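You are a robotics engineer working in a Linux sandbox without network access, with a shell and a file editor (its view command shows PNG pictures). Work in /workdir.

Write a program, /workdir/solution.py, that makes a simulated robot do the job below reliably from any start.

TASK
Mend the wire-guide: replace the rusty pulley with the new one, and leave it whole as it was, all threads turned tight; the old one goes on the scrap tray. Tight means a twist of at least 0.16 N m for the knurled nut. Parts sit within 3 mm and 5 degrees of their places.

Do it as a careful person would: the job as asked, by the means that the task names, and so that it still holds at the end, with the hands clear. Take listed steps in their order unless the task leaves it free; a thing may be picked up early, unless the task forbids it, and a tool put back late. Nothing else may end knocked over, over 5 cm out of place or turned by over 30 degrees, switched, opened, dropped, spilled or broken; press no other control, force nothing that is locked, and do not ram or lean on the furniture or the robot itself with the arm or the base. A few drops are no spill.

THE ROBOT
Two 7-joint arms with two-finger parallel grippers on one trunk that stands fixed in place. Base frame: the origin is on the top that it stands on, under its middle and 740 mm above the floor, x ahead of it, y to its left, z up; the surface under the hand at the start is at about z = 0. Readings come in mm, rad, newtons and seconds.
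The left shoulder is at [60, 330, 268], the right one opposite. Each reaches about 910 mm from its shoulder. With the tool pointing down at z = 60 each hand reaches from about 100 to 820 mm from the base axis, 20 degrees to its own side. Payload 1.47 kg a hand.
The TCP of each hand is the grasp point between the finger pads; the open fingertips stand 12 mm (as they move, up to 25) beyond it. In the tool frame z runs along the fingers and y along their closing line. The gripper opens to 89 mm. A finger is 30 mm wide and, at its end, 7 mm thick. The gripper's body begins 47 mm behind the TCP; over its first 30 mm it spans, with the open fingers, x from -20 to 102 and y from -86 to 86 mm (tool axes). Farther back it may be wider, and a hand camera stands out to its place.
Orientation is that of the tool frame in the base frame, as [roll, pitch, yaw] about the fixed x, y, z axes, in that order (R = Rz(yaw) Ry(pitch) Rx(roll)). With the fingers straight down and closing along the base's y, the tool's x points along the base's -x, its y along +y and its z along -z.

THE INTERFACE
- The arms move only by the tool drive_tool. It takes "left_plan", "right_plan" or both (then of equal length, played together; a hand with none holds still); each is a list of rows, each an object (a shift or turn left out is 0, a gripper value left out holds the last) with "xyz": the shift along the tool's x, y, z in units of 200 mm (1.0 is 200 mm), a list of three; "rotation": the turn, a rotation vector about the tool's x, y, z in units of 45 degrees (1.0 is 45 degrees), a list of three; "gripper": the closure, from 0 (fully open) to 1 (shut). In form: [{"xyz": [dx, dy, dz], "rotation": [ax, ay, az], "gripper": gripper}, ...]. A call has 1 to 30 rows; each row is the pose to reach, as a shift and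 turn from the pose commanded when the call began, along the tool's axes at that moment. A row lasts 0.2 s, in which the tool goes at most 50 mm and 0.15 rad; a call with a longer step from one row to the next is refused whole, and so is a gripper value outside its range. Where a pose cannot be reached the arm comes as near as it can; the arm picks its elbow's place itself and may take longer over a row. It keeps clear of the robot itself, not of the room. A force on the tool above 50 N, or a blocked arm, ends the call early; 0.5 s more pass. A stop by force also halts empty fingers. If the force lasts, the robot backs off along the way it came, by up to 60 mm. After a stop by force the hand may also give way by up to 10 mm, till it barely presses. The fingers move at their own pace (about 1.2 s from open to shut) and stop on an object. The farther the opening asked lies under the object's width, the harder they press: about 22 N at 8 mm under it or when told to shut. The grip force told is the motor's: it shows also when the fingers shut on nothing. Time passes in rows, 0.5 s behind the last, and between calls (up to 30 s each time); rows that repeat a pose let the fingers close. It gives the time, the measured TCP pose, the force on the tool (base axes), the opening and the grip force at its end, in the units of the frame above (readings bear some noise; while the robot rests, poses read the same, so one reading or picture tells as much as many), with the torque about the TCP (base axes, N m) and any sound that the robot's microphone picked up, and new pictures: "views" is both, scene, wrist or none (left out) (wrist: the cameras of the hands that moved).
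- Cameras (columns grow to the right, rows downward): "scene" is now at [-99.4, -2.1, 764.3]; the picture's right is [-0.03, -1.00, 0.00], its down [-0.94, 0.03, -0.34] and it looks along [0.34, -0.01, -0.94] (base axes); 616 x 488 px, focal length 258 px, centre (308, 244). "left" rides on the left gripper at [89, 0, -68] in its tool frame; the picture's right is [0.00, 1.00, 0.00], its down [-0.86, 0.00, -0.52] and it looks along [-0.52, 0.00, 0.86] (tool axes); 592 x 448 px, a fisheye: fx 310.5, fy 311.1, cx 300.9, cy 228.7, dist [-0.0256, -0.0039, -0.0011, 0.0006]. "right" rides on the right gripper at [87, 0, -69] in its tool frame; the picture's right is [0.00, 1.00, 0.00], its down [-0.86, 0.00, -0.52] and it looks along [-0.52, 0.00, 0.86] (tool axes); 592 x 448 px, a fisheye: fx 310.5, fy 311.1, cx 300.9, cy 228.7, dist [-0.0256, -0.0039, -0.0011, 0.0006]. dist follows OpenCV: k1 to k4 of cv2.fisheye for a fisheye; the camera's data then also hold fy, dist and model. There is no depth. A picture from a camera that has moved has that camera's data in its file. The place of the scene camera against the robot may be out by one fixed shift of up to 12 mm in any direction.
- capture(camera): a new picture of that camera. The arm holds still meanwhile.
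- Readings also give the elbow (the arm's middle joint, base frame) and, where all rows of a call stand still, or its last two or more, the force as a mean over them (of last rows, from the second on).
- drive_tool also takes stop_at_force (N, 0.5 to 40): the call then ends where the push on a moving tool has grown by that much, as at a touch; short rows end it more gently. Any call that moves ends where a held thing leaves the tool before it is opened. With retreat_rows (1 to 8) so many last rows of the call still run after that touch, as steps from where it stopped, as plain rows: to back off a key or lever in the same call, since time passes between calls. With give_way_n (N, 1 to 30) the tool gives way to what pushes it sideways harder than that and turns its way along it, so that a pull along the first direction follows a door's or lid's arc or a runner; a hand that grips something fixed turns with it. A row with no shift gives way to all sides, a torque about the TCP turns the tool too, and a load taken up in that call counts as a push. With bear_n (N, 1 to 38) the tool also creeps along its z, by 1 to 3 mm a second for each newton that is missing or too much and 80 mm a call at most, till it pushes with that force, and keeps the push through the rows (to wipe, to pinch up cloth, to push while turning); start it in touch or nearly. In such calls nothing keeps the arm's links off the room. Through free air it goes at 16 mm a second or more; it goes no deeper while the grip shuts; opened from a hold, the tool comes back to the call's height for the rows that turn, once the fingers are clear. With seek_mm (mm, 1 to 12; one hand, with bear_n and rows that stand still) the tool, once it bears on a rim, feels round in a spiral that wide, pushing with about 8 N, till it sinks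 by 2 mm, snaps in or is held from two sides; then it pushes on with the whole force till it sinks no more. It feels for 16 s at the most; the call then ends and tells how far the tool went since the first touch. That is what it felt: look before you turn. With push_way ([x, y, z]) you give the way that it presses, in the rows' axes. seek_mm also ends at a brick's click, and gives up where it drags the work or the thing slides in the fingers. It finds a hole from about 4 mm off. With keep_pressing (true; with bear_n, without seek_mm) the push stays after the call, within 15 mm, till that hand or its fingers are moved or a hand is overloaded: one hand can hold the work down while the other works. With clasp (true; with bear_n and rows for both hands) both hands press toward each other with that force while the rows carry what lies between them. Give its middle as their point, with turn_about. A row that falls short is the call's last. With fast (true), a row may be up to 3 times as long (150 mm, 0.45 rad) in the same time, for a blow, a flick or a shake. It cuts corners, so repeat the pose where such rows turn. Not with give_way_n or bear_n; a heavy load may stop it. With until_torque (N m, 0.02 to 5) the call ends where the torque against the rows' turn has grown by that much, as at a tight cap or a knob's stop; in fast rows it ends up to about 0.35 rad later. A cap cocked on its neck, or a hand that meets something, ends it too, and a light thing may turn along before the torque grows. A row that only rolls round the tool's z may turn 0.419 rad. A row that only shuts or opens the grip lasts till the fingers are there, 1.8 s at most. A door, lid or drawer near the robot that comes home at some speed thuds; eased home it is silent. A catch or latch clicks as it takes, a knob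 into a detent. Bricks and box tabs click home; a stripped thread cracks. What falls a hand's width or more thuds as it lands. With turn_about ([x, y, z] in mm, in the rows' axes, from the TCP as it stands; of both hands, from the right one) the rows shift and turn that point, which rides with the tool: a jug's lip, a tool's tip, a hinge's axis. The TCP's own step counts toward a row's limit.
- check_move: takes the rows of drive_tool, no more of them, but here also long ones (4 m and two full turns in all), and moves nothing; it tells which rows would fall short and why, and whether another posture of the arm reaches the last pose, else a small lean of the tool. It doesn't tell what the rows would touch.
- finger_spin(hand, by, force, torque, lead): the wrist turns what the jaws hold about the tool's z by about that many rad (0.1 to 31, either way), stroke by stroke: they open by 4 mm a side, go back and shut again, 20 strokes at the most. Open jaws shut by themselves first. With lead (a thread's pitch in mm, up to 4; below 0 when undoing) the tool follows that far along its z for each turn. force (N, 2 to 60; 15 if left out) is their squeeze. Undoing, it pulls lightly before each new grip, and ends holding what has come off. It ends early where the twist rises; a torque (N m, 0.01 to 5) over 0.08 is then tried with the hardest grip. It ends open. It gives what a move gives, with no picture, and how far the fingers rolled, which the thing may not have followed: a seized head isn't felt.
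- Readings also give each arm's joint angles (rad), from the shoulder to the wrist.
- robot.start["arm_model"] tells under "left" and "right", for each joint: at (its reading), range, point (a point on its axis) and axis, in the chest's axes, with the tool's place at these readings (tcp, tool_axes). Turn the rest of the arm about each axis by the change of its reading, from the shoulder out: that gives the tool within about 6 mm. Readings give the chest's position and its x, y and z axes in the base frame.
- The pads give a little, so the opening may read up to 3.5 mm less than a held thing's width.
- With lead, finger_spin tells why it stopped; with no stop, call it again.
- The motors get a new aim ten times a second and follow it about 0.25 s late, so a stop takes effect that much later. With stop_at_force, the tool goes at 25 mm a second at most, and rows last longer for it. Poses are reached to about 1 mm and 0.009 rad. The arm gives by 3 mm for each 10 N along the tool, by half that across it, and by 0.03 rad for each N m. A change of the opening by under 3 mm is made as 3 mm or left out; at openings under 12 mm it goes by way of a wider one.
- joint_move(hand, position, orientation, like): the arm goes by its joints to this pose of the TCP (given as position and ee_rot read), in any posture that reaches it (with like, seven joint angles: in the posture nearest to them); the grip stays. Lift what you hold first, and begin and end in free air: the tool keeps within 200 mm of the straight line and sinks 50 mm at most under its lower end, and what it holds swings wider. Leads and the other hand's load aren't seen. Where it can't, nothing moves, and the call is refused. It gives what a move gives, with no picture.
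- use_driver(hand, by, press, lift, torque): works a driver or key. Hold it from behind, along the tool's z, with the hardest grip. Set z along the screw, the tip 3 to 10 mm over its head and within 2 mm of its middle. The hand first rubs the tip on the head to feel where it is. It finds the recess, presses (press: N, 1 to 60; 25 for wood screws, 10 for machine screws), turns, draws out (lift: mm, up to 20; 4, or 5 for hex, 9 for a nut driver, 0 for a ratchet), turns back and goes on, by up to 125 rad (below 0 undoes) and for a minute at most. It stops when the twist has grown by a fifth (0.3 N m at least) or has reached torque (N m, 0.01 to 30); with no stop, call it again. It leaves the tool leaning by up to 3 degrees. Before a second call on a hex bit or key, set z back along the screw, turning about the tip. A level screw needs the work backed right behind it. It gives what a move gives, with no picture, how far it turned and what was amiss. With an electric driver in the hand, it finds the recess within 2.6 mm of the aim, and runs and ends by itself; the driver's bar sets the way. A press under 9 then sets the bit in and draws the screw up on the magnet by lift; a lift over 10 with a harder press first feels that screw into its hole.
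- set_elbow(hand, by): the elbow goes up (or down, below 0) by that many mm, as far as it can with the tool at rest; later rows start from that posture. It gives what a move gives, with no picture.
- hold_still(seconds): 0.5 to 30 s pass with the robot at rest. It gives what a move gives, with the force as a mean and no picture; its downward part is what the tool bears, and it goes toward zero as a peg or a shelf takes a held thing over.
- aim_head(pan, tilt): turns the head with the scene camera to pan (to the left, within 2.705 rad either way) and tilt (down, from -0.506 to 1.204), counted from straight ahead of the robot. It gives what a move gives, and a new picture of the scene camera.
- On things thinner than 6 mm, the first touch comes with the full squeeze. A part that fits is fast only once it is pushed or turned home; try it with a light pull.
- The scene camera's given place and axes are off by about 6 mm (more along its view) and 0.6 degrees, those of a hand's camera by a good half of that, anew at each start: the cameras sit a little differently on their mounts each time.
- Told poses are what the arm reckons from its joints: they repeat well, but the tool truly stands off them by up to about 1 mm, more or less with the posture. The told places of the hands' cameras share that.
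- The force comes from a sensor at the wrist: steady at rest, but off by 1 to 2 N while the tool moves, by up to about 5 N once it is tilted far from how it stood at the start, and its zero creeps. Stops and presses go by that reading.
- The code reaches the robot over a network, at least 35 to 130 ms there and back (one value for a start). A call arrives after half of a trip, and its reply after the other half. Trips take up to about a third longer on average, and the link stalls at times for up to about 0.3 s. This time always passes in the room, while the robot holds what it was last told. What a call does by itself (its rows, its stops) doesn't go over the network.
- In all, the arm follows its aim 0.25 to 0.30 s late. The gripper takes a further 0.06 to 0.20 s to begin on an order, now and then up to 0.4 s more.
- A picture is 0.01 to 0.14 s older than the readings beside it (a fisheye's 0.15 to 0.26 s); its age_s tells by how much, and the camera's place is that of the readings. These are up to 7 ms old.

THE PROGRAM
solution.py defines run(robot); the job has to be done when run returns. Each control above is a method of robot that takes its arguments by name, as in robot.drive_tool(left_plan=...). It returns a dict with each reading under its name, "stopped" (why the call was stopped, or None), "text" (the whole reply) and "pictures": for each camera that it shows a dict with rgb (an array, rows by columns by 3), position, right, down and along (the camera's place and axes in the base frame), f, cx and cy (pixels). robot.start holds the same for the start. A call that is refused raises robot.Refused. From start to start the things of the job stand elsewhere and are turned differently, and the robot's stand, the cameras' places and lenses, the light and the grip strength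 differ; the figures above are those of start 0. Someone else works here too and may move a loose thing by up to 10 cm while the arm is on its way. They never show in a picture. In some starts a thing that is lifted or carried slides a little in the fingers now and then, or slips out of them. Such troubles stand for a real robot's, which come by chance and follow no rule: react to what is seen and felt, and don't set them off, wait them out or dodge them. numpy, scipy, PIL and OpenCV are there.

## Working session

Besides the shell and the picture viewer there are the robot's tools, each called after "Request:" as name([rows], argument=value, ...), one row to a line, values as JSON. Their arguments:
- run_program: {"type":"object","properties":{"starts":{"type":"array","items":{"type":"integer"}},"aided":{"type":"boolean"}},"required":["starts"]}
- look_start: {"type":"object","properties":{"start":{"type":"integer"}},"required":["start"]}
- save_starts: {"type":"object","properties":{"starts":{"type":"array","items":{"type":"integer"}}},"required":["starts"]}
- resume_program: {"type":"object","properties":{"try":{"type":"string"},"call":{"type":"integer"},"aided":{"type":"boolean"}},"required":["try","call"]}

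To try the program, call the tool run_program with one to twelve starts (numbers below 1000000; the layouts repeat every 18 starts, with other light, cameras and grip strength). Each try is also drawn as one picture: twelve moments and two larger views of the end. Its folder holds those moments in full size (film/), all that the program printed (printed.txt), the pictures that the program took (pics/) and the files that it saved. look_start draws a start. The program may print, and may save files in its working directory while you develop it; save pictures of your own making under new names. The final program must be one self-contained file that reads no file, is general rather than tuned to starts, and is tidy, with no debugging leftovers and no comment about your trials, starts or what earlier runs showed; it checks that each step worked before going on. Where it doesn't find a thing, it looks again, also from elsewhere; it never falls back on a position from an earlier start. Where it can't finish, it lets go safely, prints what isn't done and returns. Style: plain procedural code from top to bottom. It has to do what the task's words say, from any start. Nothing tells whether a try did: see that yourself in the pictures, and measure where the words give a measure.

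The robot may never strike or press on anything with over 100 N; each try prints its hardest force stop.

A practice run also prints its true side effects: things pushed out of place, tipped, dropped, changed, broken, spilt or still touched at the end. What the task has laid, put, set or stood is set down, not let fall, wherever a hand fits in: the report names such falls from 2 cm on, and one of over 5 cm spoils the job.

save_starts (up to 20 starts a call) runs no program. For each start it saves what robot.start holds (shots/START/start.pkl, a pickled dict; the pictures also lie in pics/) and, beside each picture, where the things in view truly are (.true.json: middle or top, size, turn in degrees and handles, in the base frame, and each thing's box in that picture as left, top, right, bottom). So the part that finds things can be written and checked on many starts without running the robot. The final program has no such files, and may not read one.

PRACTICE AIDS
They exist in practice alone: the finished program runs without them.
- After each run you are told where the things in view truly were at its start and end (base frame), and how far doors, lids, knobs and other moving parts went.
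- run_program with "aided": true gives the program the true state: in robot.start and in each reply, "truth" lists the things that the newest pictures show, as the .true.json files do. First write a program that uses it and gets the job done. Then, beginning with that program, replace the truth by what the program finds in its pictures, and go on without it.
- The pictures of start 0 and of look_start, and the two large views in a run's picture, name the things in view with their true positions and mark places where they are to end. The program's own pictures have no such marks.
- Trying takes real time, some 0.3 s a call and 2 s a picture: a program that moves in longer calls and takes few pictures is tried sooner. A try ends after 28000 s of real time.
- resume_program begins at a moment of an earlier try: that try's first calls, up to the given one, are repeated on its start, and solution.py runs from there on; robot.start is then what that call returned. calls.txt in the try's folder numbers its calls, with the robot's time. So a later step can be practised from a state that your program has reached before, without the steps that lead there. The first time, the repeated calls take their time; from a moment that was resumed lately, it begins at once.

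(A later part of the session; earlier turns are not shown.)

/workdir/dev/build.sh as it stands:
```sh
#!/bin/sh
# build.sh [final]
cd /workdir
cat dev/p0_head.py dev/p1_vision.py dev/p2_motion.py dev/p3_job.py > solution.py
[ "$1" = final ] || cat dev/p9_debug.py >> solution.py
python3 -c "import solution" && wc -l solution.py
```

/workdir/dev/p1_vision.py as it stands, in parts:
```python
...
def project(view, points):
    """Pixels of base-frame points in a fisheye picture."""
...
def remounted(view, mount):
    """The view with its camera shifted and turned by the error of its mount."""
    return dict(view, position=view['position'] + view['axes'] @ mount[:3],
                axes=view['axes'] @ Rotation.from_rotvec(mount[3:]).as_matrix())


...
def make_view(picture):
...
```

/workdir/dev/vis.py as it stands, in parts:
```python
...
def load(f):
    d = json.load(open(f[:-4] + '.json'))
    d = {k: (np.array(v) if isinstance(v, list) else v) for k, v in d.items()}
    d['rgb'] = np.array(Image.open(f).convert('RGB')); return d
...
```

```bash
cd /workdir && sed -n 420,640p dev/p3_job.py; cat dev/p9_debug.py; cat dev/x_drops.py; cat dev/lib.py dev/vis.py dev/mont.py dev/ed.py dev/exp.sh dev/lg.sh dev/pic.sh
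```

```text
        drive(robot, hand, [aimed(hand) + np.r_[ease, 0, 0, 0]])
        if not feel_to(robot, hand, goal[2] - 8, force, 2.):
            break
        if measured(hand)[2] < goal[2] + short:
            return
    raise Trouble(f'the {part} does not go down on its seat')


# ---------------------------------------------------------------- turning the nut

def nut_pose(yaw):
    """The pose in which a stroke begins, with the fingertips just clear of the bridge."""
    return np.r_[state['guide'][:2], PARTS['nut']['seat'] + 28.5, yaw, 0]


def stroke_ends(hand):
    """The lower and the higher yaw of the widest clear stroke, of half a turn at most."""
    yaws = arm_posture(hand, nut_pose(0))[0] + np.arange(-8, 9) * 0.2617
    costs = pose_costs(hand, np.array([nut_pose(yaw) for yaw in yaws]), 44, 'nut')
    for span in (12, 10, 8, 6, 4):
        totals = [costs[first:first + span + 1].sum() for first in range(len(yaws) - span)]
        if min(totals) < np.inf:
            return yaws[np.argmin(totals)], yaws[np.argmin(totals) + span]
    raise Trouble('there is no room to turn the nut')


def regrip(robot, hand, yaw):
    """Open the jaws a little, roll round the nut to that yaw and shut them again."""
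    start = aimed(hand)
    if abs(yaw - start[3]) > np.pi:
        halfway = nut_pose((start[3] + yaw) / 2)
        follow(robot, hand, [start, *spaced([start, halfway])], NUT_WIDTH + 9)
        start = halfway
    poses = [start, nut_pose(start[3]), *spaced([nut_pose(start[3]), nut_pose(yaw)], turn=0.4)]
    if drive(robot, hand, poses + poses[-1:], {0: NUT_WIDTH + 9, -1: NUT_WIDTH - 15}):
        raise Trouble('the hand was stopped on its way round the nut')
    if abs(reading(hand, 'gripper_width') - NUT_WIDTH) > 4:
        raise Trouble('the fingers missed the nut')


def turn_nut(robot, hand, yaw, step, **options):
    """Roll the nut to that yaw, following its thread; tells whether the move was stopped."""
    start, place, seat = aimed(hand), state['at']['nut'], PARTS['nut']['seat']
    end = start + (yaw - start[3]) * np.array([0, 0, PITCH / (2 * np.pi), 1, 0])
    stopped = drive(robot, hand, spaced([start, end], turn=step), **options)
    place[3] += (aimed(hand)[3] - start[3]) * PITCH / (2 * np.pi)
    place[3] = np.clip(place[3], seat, seat + THREAD_LENGTH)
    return stopped


def nut_is_free(robot, hand):
    """Pull lightly at the gripped nut: on its thread, the arm gives instead of rising."""
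    before = measured(hand)[2]
    drive(robot, hand, [aimed(hand) + 3.5 * UP] * 2)
    return measured(hand)[2] > before + 2


def unscrew(robot, hand):
    """Turn the nut, stroke by stroke, till it is free; ends holding it."""
    low, high = stroke_ends(hand)
    for _ in range(int(1.6 * THREAD_LENGTH / PITCH * 2 * np.pi / (high - low))):
        regrip(robot, hand, low)
        turn_nut(robot, hand, high, 0.4)
        risen = state['at']['nut'][3] - PARTS['nut']['seat']
        if risen > THREAD_LENGTH - 0.1 and nut_is_free(robot, hand):
            return
    raise Trouble('the nut does not come off')


def run_down(robot, hand):
    """Turn the nut down its thread till it meets the bridge, slowly over the last turn."""
    low, high = stroke_ends(hand)
    for _ in range(int(1.6 * THREAD_LENGTH / PITCH * 2 * np.pi / (high - low))):
        to_go = state['at']['nut'][3] - PARTS['nut']['seat']
        if turn_nut(robot, hand, low, 0.4 if to_go > 1.2 * PITCH else 0.11, until_torque=0.09):
            return
        regrip(robot, hand, high)
    raise Trouble('the nut does not come down on the bridge')


def tighten(robot, hand, no_torque):
    """Turn on in small steps till the wrist feels a good margin over the twist that is asked."""
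    low, high = stroke_ends(hand)
    most = 0.
    for _ in range(30):
        drive(robot, hand, [aimed(hand)] * 3)
        most = max(most, reading(hand, 'moment')[2] - no_torque)
        if most > 1.5 * TIGHT:
            break
        if aimed(hand)[3] < low:
            regrip(robot, hand, high)
        turn_nut(robot, hand, aimed(hand)[3] - 0.04, 0.1)
    if most < 1.15 * TIGHT:
        raise Trouble(f'the nut took only {most:.2f} N m')
    return most


# ---------------------------------------------------------------- the steps of the job

def measure_axle(robot):
    hand, guide, at = state['worker'], state['guide'], state['at']
    calibrate(robot, hand, 'nut')
    at['bridge'][:2] += at['nut'][:2] - guide[:2]
    guide[:2] = at['rusty pulley'][:2] = at['nut'][:2]
    view = view_over(robot, [hand], at['bridge'], 1.5 * SIDE[hand], 70)
    if view and note_sighting('bridge', *sight(view, 'bridge', 10)):
        guide[2] = at['bridge'][2]


def take_off(robot, part):
    lay_aside(robot, pick(robot, part, state['worker']), state['worker'])


def scrap_rusty_pulley(robot):
    part = 'rusty pulley'
    hand = pick(robot, part, state['worker'])
    for _ in range(6):
        last = state['tray']
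        poses = carrying_poses([last], TRAY['floor'], last[2] + YAWS, LEANS)
        _, goal = hover(robot, carrying_choices(hand, poses), 60)
        if goal is None:
            lay_aside(robot, hand, OTHER[hand])
            hand = pick(robot, part, OTHER[hand])
            continue
        score, tray = find_tray([look(robot, hand)], last, 130)
        if score < 0.4:
            raise Trouble('the tray is not to be seen')
        state['tray'] = tray
        goal[:2] += (tray - last)[:2]
        if gap(tray, last) < 12 and set_down(robot, hand, goal, TRAY['floor']):
            if locate(robot, hand, part) and gap(state['at'][part], tray) < 40:
                return
            break
    raise Trouble('the rusty pulley is not on the tray')


def put_on(robot, part):
    hand = state['worker']
    slide_on(robot, hand, bring_to_axle(robot, part), 3.5)
    release(robot, hand, PARTS[part]['seat'])
    check_seated(robot, hand, part)


def screw_on_nut(robot):
    hand, goal = state['worker'], bring_to_axle(robot, 'nut')
    no_torque = reading(hand, 'moment')[2]
    slide_on(robot, hand, goal, THREAD_LENGTH + 2.5)
    state['at']['nut'] = axle_place('nut') + [0, 0, 0, THREAD_LENGTH, 0]
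    state['held'] = None
    regrip(robot, hand, stroke_ends(hand)[1])
    drive(robot, hand, [aimed(hand) - 0.8 * UP])
    run_down(robot, hand)
    state['twist'] = tighten(robot, hand, no_torque)
    note_grip(hand, 'nut', state['at']['nut'])
    release(robot, hand, PARTS['nut']['seat'])
    check_seated(robot, hand, 'nut')


def check_seated(robot, hand, part):
    """Seen at a slant, a part shows at its place only if it is also down on its seat."""
    seat = state['bridge seat'] if part == 'bridge' else state['guide']
    if not (locate(robot, hand, part) and on_axle(part) and gap(state['at'][part], seat) < 2):
        raise Trouble(f'the {part} is not on its seat')


def let_go(robot):
    """After trouble: put down what is held, open the jaws and back off upwards."""
    hand = state['active']
    if not hand:
        return
    try:
        if state['held']:
            if feel_to(robot, hand, aimed(hand)[2] + 45, 25):
                release(robot, hand, held_place(hand)[3])
            else:
                lay_aside(robot, hand, state['worker'])
        elif aimed(hand)[2] < 150:
            set_jaws(robot, hand, reading(hand, 'gripper_width') + 10)
            feel_to(robot, hand, aimed(hand)[2] + 45, 25)
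    except (Trouble, robot.Refused) as trouble:
        print(f'While letting go: {trouble}')


def run(robot):
    state.clear()
    state.update(reply=robot.start, aim={}, mount={}, at={}, held=None, active=None, leaflet=None,
                 lost=set(), robot=robot_heights())
    steps = [('find the things', survey),
             ('measure the axle', measure_axle),
             ('take the nut off', take_off, 'nut'),
             ('take the bridge off', take_off, 'bridge'),
             ('put the rusty pulley on the tray', scrap_rusty_pulley),
             ('put the new pulley on', put_on, 'new pulley'),
             ('put the bridge back', put_on, 'bridge'),
             ('screw the nut on tight', screw_on_nut)]
    failures = 0
    while steps and failures < 5:
        name, step, *arguments = steps[0]
        try:
            step(robot, *arguments)
            steps, failures = steps[1:], 0
        except (Trouble, robot.Refused) as trouble:
            print(f'Could not {name}: {trouble}')
            failures += 1
            let_go(robot)
    try:
        if state['active']:
            rise(robot, state['active'])
    except (Trouble, robot.Refused) as trouble:
        print(f'Could not raise the hand: {trouble}')
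    if steps:
        print('Not done: ' + '; '.join(step[0] for step in steps))
    else:
        print(f'The wire-guide is mended; the nut was turned to {state["twist"]:.2f} N m.')


# ======== development logging (not part of the final program)
import time as _time, traceback as _tb, pickle as _pk
np.set_printoptions(precision=2, suppress=True, linewidth=250)
_log = []
def _w(*a):
    with open('log.txt', 'a') as f: f.write(' '.join(str(x) for x in a) + '\n')
class _R:
    def __init__(s, r): s.r = r; s.start = r.start; s.Refused = r.Refused; s.n = 0; s.t = 0; s.elbow = 999; s.fmax = 0
    def __getattr__(s, name):
        def call(**kw):
            try: r = getattr(s.r, name)(**kw)
            except s.Refused as e:
                _w('  REFUSED', name, str(e)[:300]); raise
            s.n += 1
            hand = kw.get('hand') or kw.get('camera') or ('left' if 'left_plan' in kw else 'right' if 'right_plan' in kw else None)
            if name == 'check_move':
                if 'short' in r['text']: _w(f'  #{s.n} check', hand, r['text'].split('(', 1)[-1][:45], '..', r['text'].split('rad')[-1][:30])
            elif name == 'capture':
                _w(f'  #{s.n} capture', hand, *[f"{k}{[int(c) for c in t['centre']]}{int(t['yaw'])}/{t['tilt']}".replace(' ', '') for t in r.get('truth', []) for k in ('new', 'rusty', 'bridge', 'nut', 'tray') if k in t['name']])
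            elif hand:
                s.t = r['t']; s.elbow = min(s.elbow, r[hand + '_elbow'][2]); s.fmax = max(s.fmax, np.linalg.norm(r[hand + '_force']))
                opts = {k: v for k, v in kw.items() if k not in ('hand', 'position', 'orientation', 'like') and 'plan' not in k}
                ex = [f'{k}={str(v)[:150]}' for k, v in r.items() if not k.startswith(('left', 'right', 'chest', 'head', 'stopped')) and k not in ('t', 'text', 'stopped', 'pictures', 'truth')]
                _w(f'  #{s.n} {r["t"]}', name[:5], hand[0], len(kw.get(hand + '_plan', [])), ' '.join(f'{k[:4]}{v}' for k, v in opts.items()), r[hand + '_position'], r[hand + '_ee_rot'][1:], 'F', r[hand + '_force'], 'M', r[hand + '_moment'][2], 'w', r[hand + '_gripper_width'], r[hand + '_finger_force'], 'J', np.round(r[hand + '_joint angles'], 1)[::2], (r['stopped'] or '').split('): ')[-1].replace('the force on the tool changed by as much as was asked', 'TOUCH').replace('the commanded pose', 'cmd')[:130].split(' on the row')[0], *ex)
            return r
        return call
def _trace(name, show_result=False):
    f = globals()[name]
    def g(*a, **k):
        args = [x for x in a if isinstance(x, (str, float, int)) or (isinstance(x, np.ndarray) and x.size < 7)]
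        if not show_result: _w(name, *args)
        try: r = f(*a, **k)
        except Trouble as e:
            _w('TROUBLE in', name, e); raise
        if show_result: _w('   ', name, *args, '->', *(('%.2f' % r[0], r[1]) if isinstance(r, tuple) else (r,)))
        if name == 'sits_well': _w('    grip', state['grip']['middle'], held_place(a[1]))
        if name == 'calibrate': _w('    mount', state['mount'][a[1]] * [1, 1, 1, 57, 57, 57], state['at'][a[2]])
        if name == 'survey':
            _w('    survey', state['worker'], state['guide'], state['tray'], state['leaflet'], state['at']['new pulley'])
            im = np.dstack([np.clip(np.maximum(room_heights(), state['robot']) * 2 + 60 * (room_heights() > 0), 0, 255), state['bare'] * 120, state['clutter'] * 3]).astype(np.uint8)
            cv2.imwrite('map.png', im.transpose(1, 0, 2)[::-1, ::-1]); _pk.dump({k: v for k, v in state.items() if k != 'reply'}, open('state.pkl', 'wb'))
        return r
    globals()[name] = g
for _n in 'survey measure_axle search take_off scrap_rusty_pulley put_on screw_on_nut calibrate pick lay_aside slide_on unscrew run_down let_go locate'.split(): _trace(_n)
for _n in 'sight sits_well refit_leaflet find_on_bench find_tray find_leaflet find_guide tighten'.split(): _trace(_n, True)
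_fp = find_part
def find_part(view, part, centre, top, reach):
    import sys
    r = _fp(view, part, centre, top, reach)
    if sys._getframe(1).f_code.co_name in ('calibrate', 'seen_in_hand', 'sight'): _w('      fp', part, '%.1f' % top, reach, '%.2f' % r[0], r[1])
    return r
_run = run
def run(robot):
    r = _R(robot); t0 = _time.process_time()
    try: _run(r)
    except Exception:
        _w(_tb.format_exc()); print(_tb.format_exc()[-600:])
    print(f'calls {r.n} t {r.t} cpu {_time.process_time() - t0:.0f} elbow {r.elbow} fmax {r.fmax:.0f}')


import pickle as _p, copy as _c
_data = []
_last = {}
_NAME = {'nut': 'knurled nut', 'bridge': 'pulley bridge', 'rusty pulley': 'rusty pulley', 'new pulley': 'new pulley'}
def look(robot, hand):
    if not state['held']: robot.hold_still(seconds=0.5)
    r = robot.capture(camera=hand); _last.update(pic=r['pictures'][hand], truth=r.get('truth', []), hand=hand)
    return remounted(make_view(r['pictures'][hand]), state['mount'].get(hand, np.zeros(6)))

def drop(robot, hand, part, rng):
    a = rng.uniform(-2.4, 2.4) if rng.uniform() < 0.4 else rng.uniform(-1.2, 1.6)
    start = aimed(hand); start[2] += 112 - held_place(hand)[3]
    follow(robot, hand, spaced([aimed(hand), start]))
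    d = rng.uniform(12, 55)
    end = start + np.r_[d * heading(a), 0, 0, 0]
    state['at'][part] = np.r_[held_place(hand)[:3], PARTS[part]['seat'] + THREAD_LENGTH * (part == 'nut'), 0]; state['at'][part][:2] += (d + 30) * heading(a)
    state['held'] = None; state['lost'].add(part)
    drive(robot, hand, [start + (end - start) * 0.5, end, end + (end - start) / d * 10], {2: state['grip']['width'] + 14})

def run(robot):
    state.clear()
    state.update(reply=robot.start, aim={}, mount={}, at={}, held=None, active=None, leaflet=None, lost=set(), askew=set(), robot=robot_heights())
    rng = np.random.default_rng(int(abs(robot.start['pictures']['left']['rgb'].sum())))
    survey(robot); measure_axle(robot); w = state['worker']
    for part in PARTS:
        for n in range(3):
            try:
                if on_axle(part): pick(robot, part, w)
                else: bring_to_axle(robot, part)
                drop(robot, w, part, rng)
            except Trouble as e:
                if part not in state['lost']: let_go(robot); continue
            case = dict(part=part, views=[], truth=None); _data.append(case)
            def keep(kind):
                case['views'].append((kind, _last['hand'], _last['pic']))
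                for t in _last['truth']:
                    if t['name'] == _NAME[part]: case['truth'] = t
            try:
                for twist in (0, -1.8, 1.8):
                    if view_over(robot, [w], np.r_[state['at'][part][:3], 0, 0], twist, 170): keep('far')
                t = case['truth']
                for twist in (0, rng.uniform(-2, -0.7), rng.uniform(0.7, 2)) if t else ():
                    if view_over(robot, [w], np.r_[t['centre'][:2], 0, max(t['foot_top_z'][0], 0), 0], twist, 60): keep('near')
            except Trouble as e: pass
            case['state'] = _c.deepcopy({k: v for k, v in state.items() if k not in ('reply', 'robot', 'bare', 'clutter')})
            _p.dump(_data, open('drops.pkl', 'wb'))
            t = case['truth']
            if not t: break
            state['at'][part] = np.r_[t['centre'][:2], np.radians(t['yaw']), t['foot_top_z'][0], 0]; state['lost'].discard(part)
            if t['tilt'] % (360 if part == 'nut' else 180) or t['centre'][2] > 20 or 'pulley' in part: break
import pickle, re, sys, glob, time
for f in ('p0_head','p1_vision','p2_motion','p3_job'): exec(compile(open(f'/workdir/dev/{f}.py').read(), f, 'exec'))
np.set_printoptions(precision=2, suppress=True, linewidth=200)
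import numpy as np, cv2, json, glob
from PIL import Image
def load(f):
    d = json.load(open(f[:-4] + '.json'))
    d = {k: (np.array(v) if isinstance(v, list) else v) for k, v in d.items()}
    d['rgb'] = np.array(Image.open(f).convert('RGB')); return d
def project(pic, pts):
    c = (np.asarray(pts, float) - pic['position']) @ np.array([pic['right'], pic['down'], pic['along']]).T
    r = np.maximum(np.hypot(c[..., 0], c[..., 1]), 1e-9)
    t = np.arctan2(r, c[..., 2])
    if 'dist' in pic:
        k = pic['dist']; t2 = t * t
        s = t * (1 + t2 * (k[0] + t2 * (k[1] + t2 * (k[2] + t2 * k[3])))) / r
    else:
        s = np.tan(np.minimum(t, 1.5)) / r
    return np.stack([pic['cx'] + pic['f'] * s * c[..., 0], pic['cy'] + pic.get('fy', pic['f']) * s * c[..., 1]], -1)
def rect(pic, x0, x1, y0, y1, z, ppm):
    X, Y = np.meshgrid(np.arange(x0, x1, 1 / ppm), np.arange(y0, y1, 1 / ppm))
    uv = project(pic, np.stack([X, Y, np.full_like(X, z)], -1)).astype(np.float32)
    return cv2.remap(pic['rgb'], uv[..., 0], uv[..., 1], cv2.INTER_CUBIC)
def grid(im, x0, y0, ppm, step):
    im = im.copy()
    for x in np.arange(np.ceil(x0 / step) * step, x0 + im.shape[1] / ppm, step):
        for y in np.arange(np.ceil(y0 / step) * step, y0 + im.shape[0] / ppm, step):
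            cv2.circle(im, (int(round((x - x0) * ppm)), int(round((y - y0) * ppm))), 1, (0, 255, 0), -1)
    return im
def truth(s):
    T = {}
    for t in json.load(open(f'/workdir/shots/{s % 18}/pics/000_scene.true.json'))['things']: T.setdefault(t['name'], t)
    return T
import sys
from PIL import Image
out, cols, sc = sys.argv[1], int(sys.argv[2]), float(sys.argv[3])
ims=[]
for a in sys.argv[4:]:
    if '@' in a:
        f,b=a.split('@'); im=Image.open(f).convert('RGB').crop(tuple(map(int,b.split(','))))
    else: im=Image.open(a).convert('RGB')
    ims.append(im.resize((int(im.width*sc),int(im.height*sc)),Image.BICUBIC))
w=max(i.width for i in ims); h=max(i.height for i in ims)
M=Image.new('RGB',(w*cols,h*((len(ims)+cols-1)//cols)))
for k,i in enumerate(ims): M.paste(i,(w*(k%cols),h*(k//cols)))
M.save(out)
import re
def sub(f, old, new):
    p=f'/workdir/dev/{f}.py'; s=open(p).read(); assert s.count(old)==1, (f, s.count(old), old); open(p,'w').write(s.replace(old,new))
def fn(f, name, new):
    """Replace a whole top-level function."""
    p=f'/workdir/dev/{f}.py'; s=open(p).read()
    m=re.search(rf'^def {name}\(.*?(?=\n\n\n|\n*\Z)', s, flags=re.S|re.M); assert m, name
    open(p,'w').write(s[:m.start()]+new.strip('\n')+s[m.end():] if new.strip() else s[:m.start()]+s[m.end()+3:])
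#!/bin/bash
cd /workdir; cat dev/p0_head.py dev/p1_vision.py dev/p2_motion.py dev/p3_job.py dev/x_$1.py dev/p9_debug.py > solution.py
#!/bin/bash
# lg.sh RUN PATTERN BEFORE AFTER [maxmatches] : compact log excerpt
grep -v "^      fp " runs/$1/log.txt | grep -m ${5:-1} -B$3 -A$4 "$2" | sed -E 's/ J \[[^]]*\]//; s/; cmd.*(one|lies)//; s/ tray\[[^ ]*//; s/drive //; s/, /,/g; s/ +/ /g' | cut -c1-${W:-150}
#!/bin/bash
# pic.sh rundir callnumber -> path of the picture taken at that logged call
k=$(grep ' capture ' runs/$1/log.txt | grep -n "#$2 " | cut -d: -f1)
ls runs/$1/pics/*.png | sort -V | sed -n "$((k+3))p"
```

```bash
cd /workdir && dev/build.sh final; ls runs | tail -15; nproc
```

```text
1342 solution.py
019_start10
019_start3
019_start4
020_start18
020_start19
020_start20
020_start21
020_start22
020_start23
020_start24
020_start25
020_start26
020_start27
020_start28
020_start29
2
```

```bash
cd /workdir && cat > /tmp/d1.py <<'E'
exec(open('dev/lib.py').read())
cases=[]
for s in range(18,30):
    try: D=pickle.load(open(f'runs/020_start{s}/drops.pkl','rb'))
    except Exception as e: print(s,e); continue
    for c in D:
        c['start']=s; cases.append(c)
        t=c['truth']
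        print(len(cases)-1,s,c['part'],''.join(v[0][0] for v in c['views']), t and ([round(x) for x in t['centre']],t['yaw'],t['tilt'],t['foot_top_z']))
print(cases[0]['truth'])
pickle.dump(cases,open('/tmp/cases.pkl','wb'))
E
python3 /tmp/d1.py
```

```text
0 18 nut fffnnn ([193, 134, 14], -35.0, 90, [0.0, 28.0])
1 18 bridge fffnnn ([331, 92, 5], -17.0, 0, [0.0, 10.0])
2 18 bridge fffnnn ([207, 162, 5], -56.0, 0, [0.0, 10.0])
3 18 bridge fff ([64, 8, 5], 107.0, 180, [0.0, 10.0])
4 18 rusty pulley fffnnn ([229, 241, 7], 109.0, 0, [0.0, 14.0])
5 18 new pulley fffnnn ([149, 42, 53], -155.0, 0, [46.0, 60.0])
6 19 nut fffnnn ([523, -152, 10], 171.0, 180, [0.0, 19.0])
7 19 bridge fff None
8 19 rusty pulley fff None
9 19 new pulley fff None
10 20 nut fff None
11 20 bridge fff None
12 20 rusty pulley fff None
13 20 new pulley fff None
14 21 nut  None
15 21 bridge fffnnn ([102, 130, 12], -124.0, 165, [-1.0, 25.0])
16 21 rusty pulley fffnnn ([268, 132, 7], -43.0, 180, [0.0, 14.0])
17 21 new pulley fffnnn ([230, 307, 7], 55.0, 0, [0.0, 14.0])
18 22 nut fffnnn ([274, -9, 12], -26.0, 51, [-8.0, 33.0])
19 22 bridge fff None
20 22 rusty pulley fffnnn ([292, -52, 17], -100.0, 180, [10.0, 24.0])
21 22 new pulley fffnnn ([302, 20, 7], -62.0, 0, [0.0, 14.0])
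22 23 nut fffnnn ([329, 227, 14], -133.0, 90, [-6.0, 34.0])
23 23 bridge fffnnn ([266, 103, 5], 89.0, 180, [0.0, 10.0])
24 23 bridge fffnnn ([328, 79, 5], 89.0, 180, [0.0, 10.0])
25 23 bridge fffnnn ([279, 15, 11], -58.0, 90, [0.0, 22.0])
26 23 rusty pulley fffnnn ([261, 10, 7], -153.0, 180, [0.0, 14.0])
27 23 new pulley fffnnn ([235, 68, 11], -31.0, 161, [-4.0, 27.0])
28 24 nut fff ([85, -254, 14], 48.0, 90, [-5.0, 34.0])
29 24 bridge fffnnn ([353, 13, 5], -75.0, 0, [0.0, 10.0])
30 24 bridge fffnnn ([356, -64, 5], 11.0, 180, [0.0, 10.0])
31 24 bridge fff None
32 24 rusty pulley fff None
33 24 new pulley fff None
34 25 nut fffnnn ([308, -126, 10], -7.0, 180, [0.0, 19.0])
35 25 bridge fffnnn ([308, 96, 5], -90.0, 0, [0.0, 10.0])
36 25 bridge fffnnn ([252, 172, 5], 148.0, 0, [0.0, 10.0])
37 25 bridge fffnnn ([289, 83, 5], 78.0, 0, [0.0, 10.0])
38 25 rusty pulley fffnnn ([231, 187, 7], 123.0, 0, [0.0, 14.0])
39 25 new pulley fffnnn ([137, 166, 7], 92.0, 0, [0.0, 14.0])
40 26 nut fffnnn ([172, 206, 56], 84.0, 0, [46.0, 65.0])
41 26 bridge fffnnn ([321, 248, 5], 13.0, 180, [0.0, 10.0])
42 26 bridge fff None
43 26 rusty pulley fff None
44 27 nut fffnnn ([338, 145, 10], 25.0, 180, [0.0, 19.0])
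45 27 bridge fffnnn ([235, 148, 5], -98.0, 0, [0.0, 10.0])
46 27 bridge fff None
47 27 rusty pulley fff None
48 27 new pulley fff None
49 28 nut fffnnn ([348, 90, 10], 65.0, 0, [0.0, 19.0])
50 28 nut fffnnn ([279, 83, 10], 75.0, 0, [0.0, 19.0])
51 28 nut fffnnn ([314, 280, 12], -152.0, 51, [-8.0, 33.0])
52 28 bridge fffnnn ([322, 17, 5], 168.0, 0, [0.0, 10.0])
53 28 bridge fffnnn ([301, 26, 5], 179.0, 0, [0.0, 10.0])
54 28 bridge fffnnn ([301, 28, 5], -179.0, 0, [0.0, 10.0])
55 28 rusty pulley fffnnn ([346, 19, 12], -92.0, 160, [-5.0, 28.0])
56 28 new pulley fffnnn ([234, 174, 7], -75.0, 180, [0.0, 14.0])
57 29 nut fffnnn ([237, 151, 12], 35.0, 51, [-8.0, 33.0])
58 29 bridge fffnnn ([264, 67, 5], -3.0, 0, [0.0, 10.0])
59 29 bridge fffnnn ([293, 50, 11], 80.0, 90, [0.0, 22.0])
60 29 rusty pulley fffnnn ([262, 76, 7], -99.0, 0, [0.0, 14.0])
61 29 new pulley fffnnn ([172, 107, 53], -163.0, 0, [46.0, 60.0])
{'name': 'knurled nut', 'centre': [193.0, 134.0, 14.0], 'size': [28.0, 28.0, 19.0], 'yaw': -35.0, 'tilt': 90, 'foot_top_z': [0.0, 28.0]}
```

```bash
cd /workdir && cat > /tmp/d2.py <<'E'
exec(open('dev/lib.py').read())
from PIL import Image
cases=pickle.load(open('/tmp/cases.pkl','rb'))
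ims=[]
for i in (7,8,10,11,19,31,42,46,47):
    im=cases[i]['views'][0][2]['rgb'].copy(); cv2.putText(im,str(i),(10,30),0,1,(255,0,0),2); ims.append(im)
Image.fromarray(np.vstack([np.hstack(ims[k:k+3]) for k in (0,3,6)])).save('/tmp/a.png')
E
python3 /tmp/d2.py; grep -h "TROUBLE\|Traceback" runs/020_start*/log.txt | sort | uniq -c; grep -n "capture" runs/020_start19/log.txt | cut -c1-200 | sed -n 18,32p
```

```text
      3 TROUBLE in pick something is in the way of the fingers at the new pulley
      1 TROUBLE in pick the fingers missed the new pulley
153:  #161 capture left new[459,-135,7]-164/0 bridge[380,6,77]90/0 nut[523,-152,10]171/180 rusty[380,-20,65]90/0 tray[399,328,14]-130/0
156:  #166 capture left new[459,-135,7]-164/0 bridge[380,6,77]90/0 nut[523,-152,10]171/180 rusty[380,-20,65]90/0 tray[399,328,14]-130/0
160:  #170 capture left new[459,-135,7]-164/0 bridge[380,6,77]90/0 nut[523,-152,10]171/180 rusty[380,-20,65]90/0 tray[399,328,14]-130/0
170:  #180 capture left
172:  #184 capture left
199:  #213 capture left
203:  #217 capture left
213:  #227 capture left
215:  #231 capture left
242:  #260 capture left
246:  #264 capture left
253:  #268 capture left
261:  #275 capture left
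267:  #281 capture left
269:  #285 capture left
```

View /tmp/a.png

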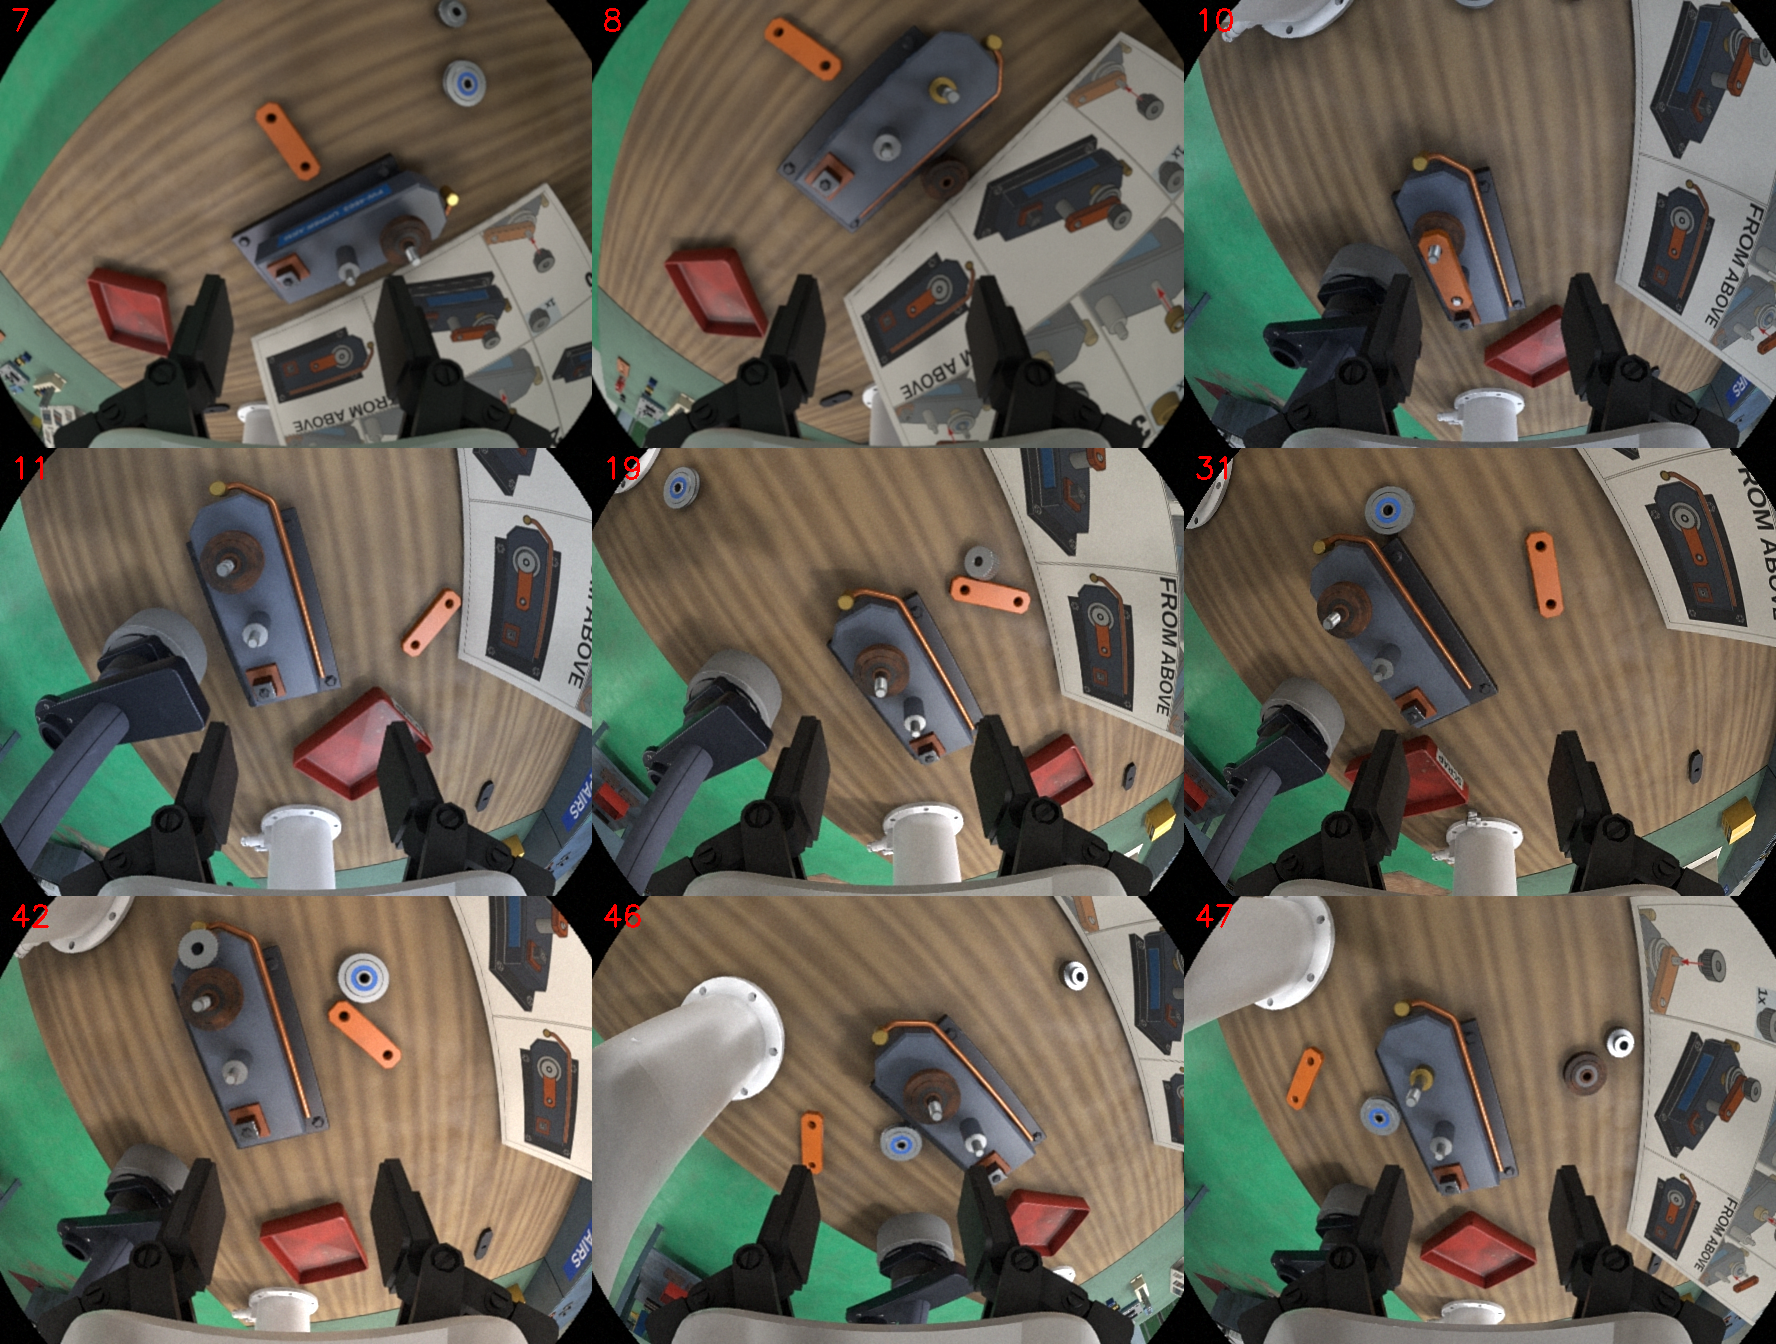

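```bash
cd /workdir && cat > /tmp/d3.py <<'E'
exec(open('dev/lib.py').read())
from PIL import Image
cases=pickle.load(open('/tmp/cases.pkl','rb'))
rows=[]
for i in map(int,sys.argv[1:]):
    c=cases[i]; row=[]
    for kind,hand,pic in c['views']:
        v=remounted(make_view(pic),c['state']['mount'][hand]); p=np.array(c['truth']['centre'])
        u=project(v,p); r=(26 if c['part']=='nut' else 48)*310/np.linalg.norm(p-v['position'])
        M=np.array([[90/r,0,90-90/r*u[0]],[0,90/r,90-90/r*u[1]]])
        im=cv2.warpAffine(pic['rgb'],M,(180,180),flags=cv2.INTER_CUBIC); cv2.putText(im,f"{i} {c['truth']['tilt']}",(3,14),0,.5,(255,0,0),1); row.append(im)
    while len(row)<6: row.append(0*row[0])
    rows.append(np.hstack(row))
Image.fromarray(np.vstack(rows)).save('/tmp/a.png')
E
python3 /tmp/d3.py 0 22 28 18 51 57 6 34 44 49
```

```text
(no output)
```

View /tmp/a.png

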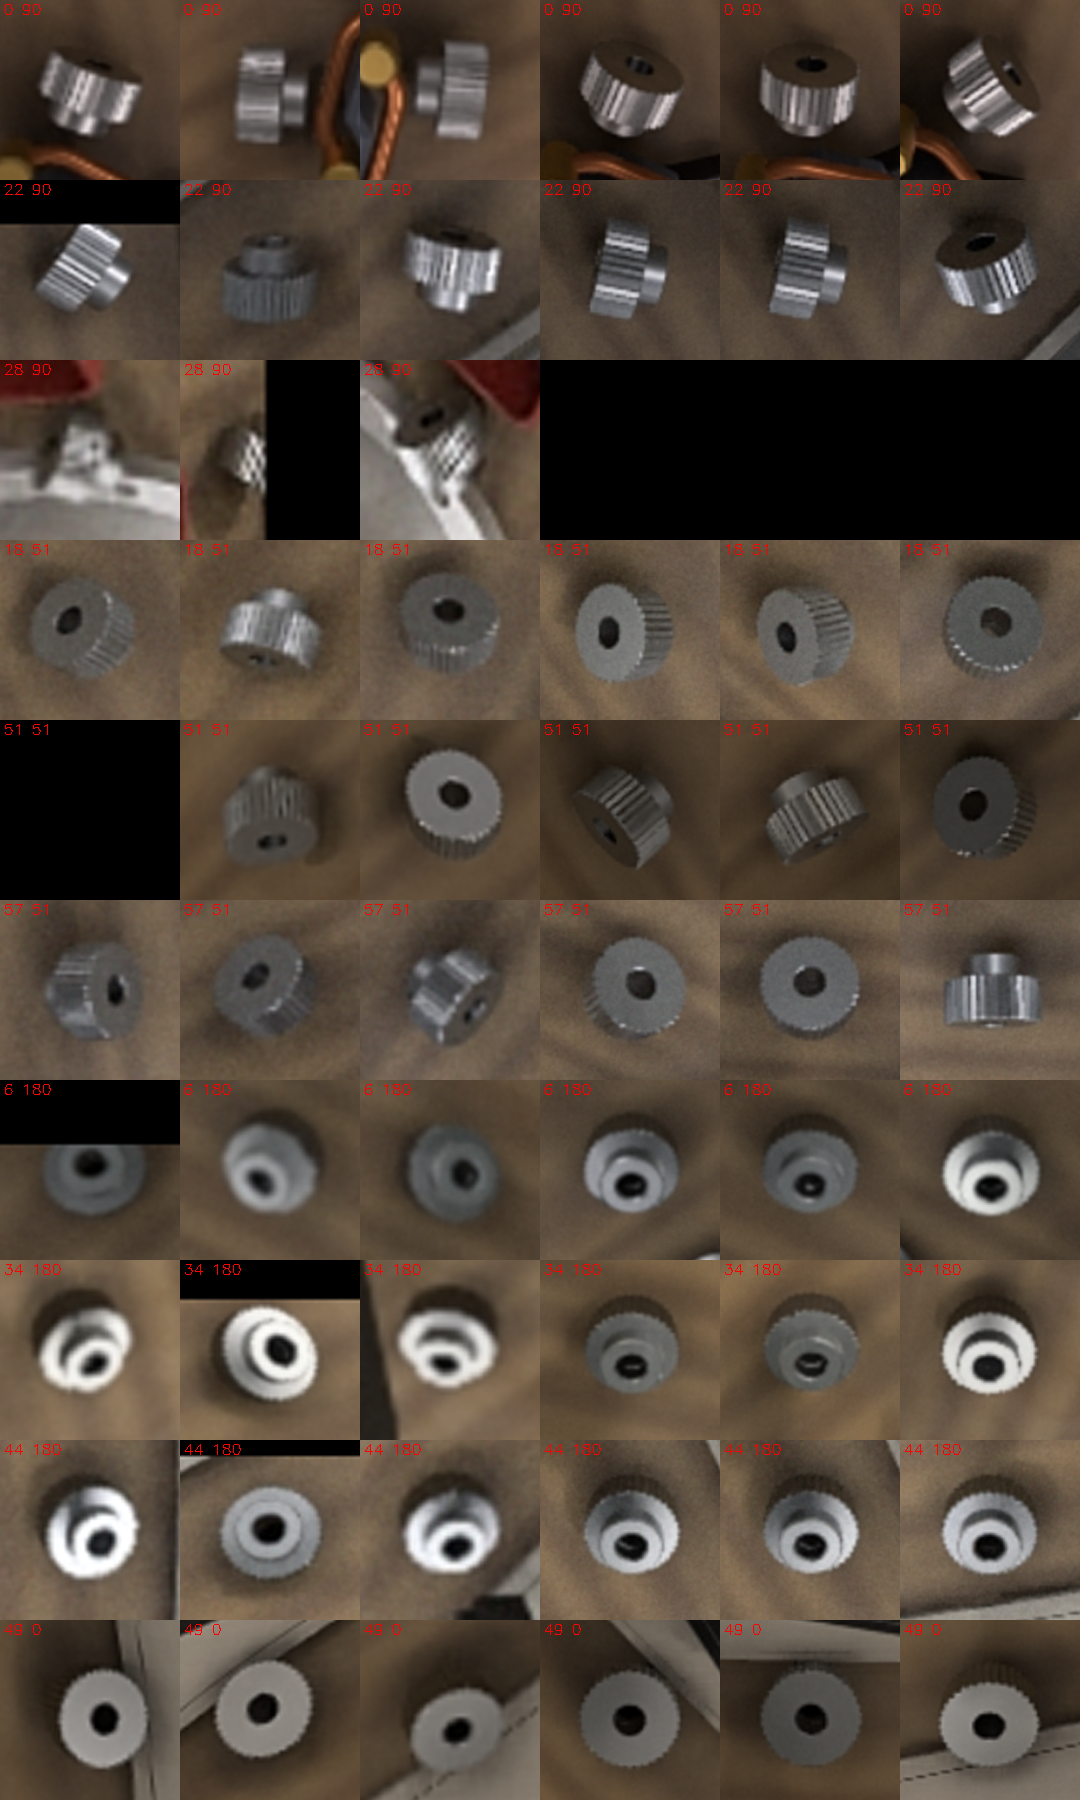

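```bash
cd /workdir && python3 /tmp/d3.py 15 25 59 20 27 55 5 3
```

```text
(no output)
```

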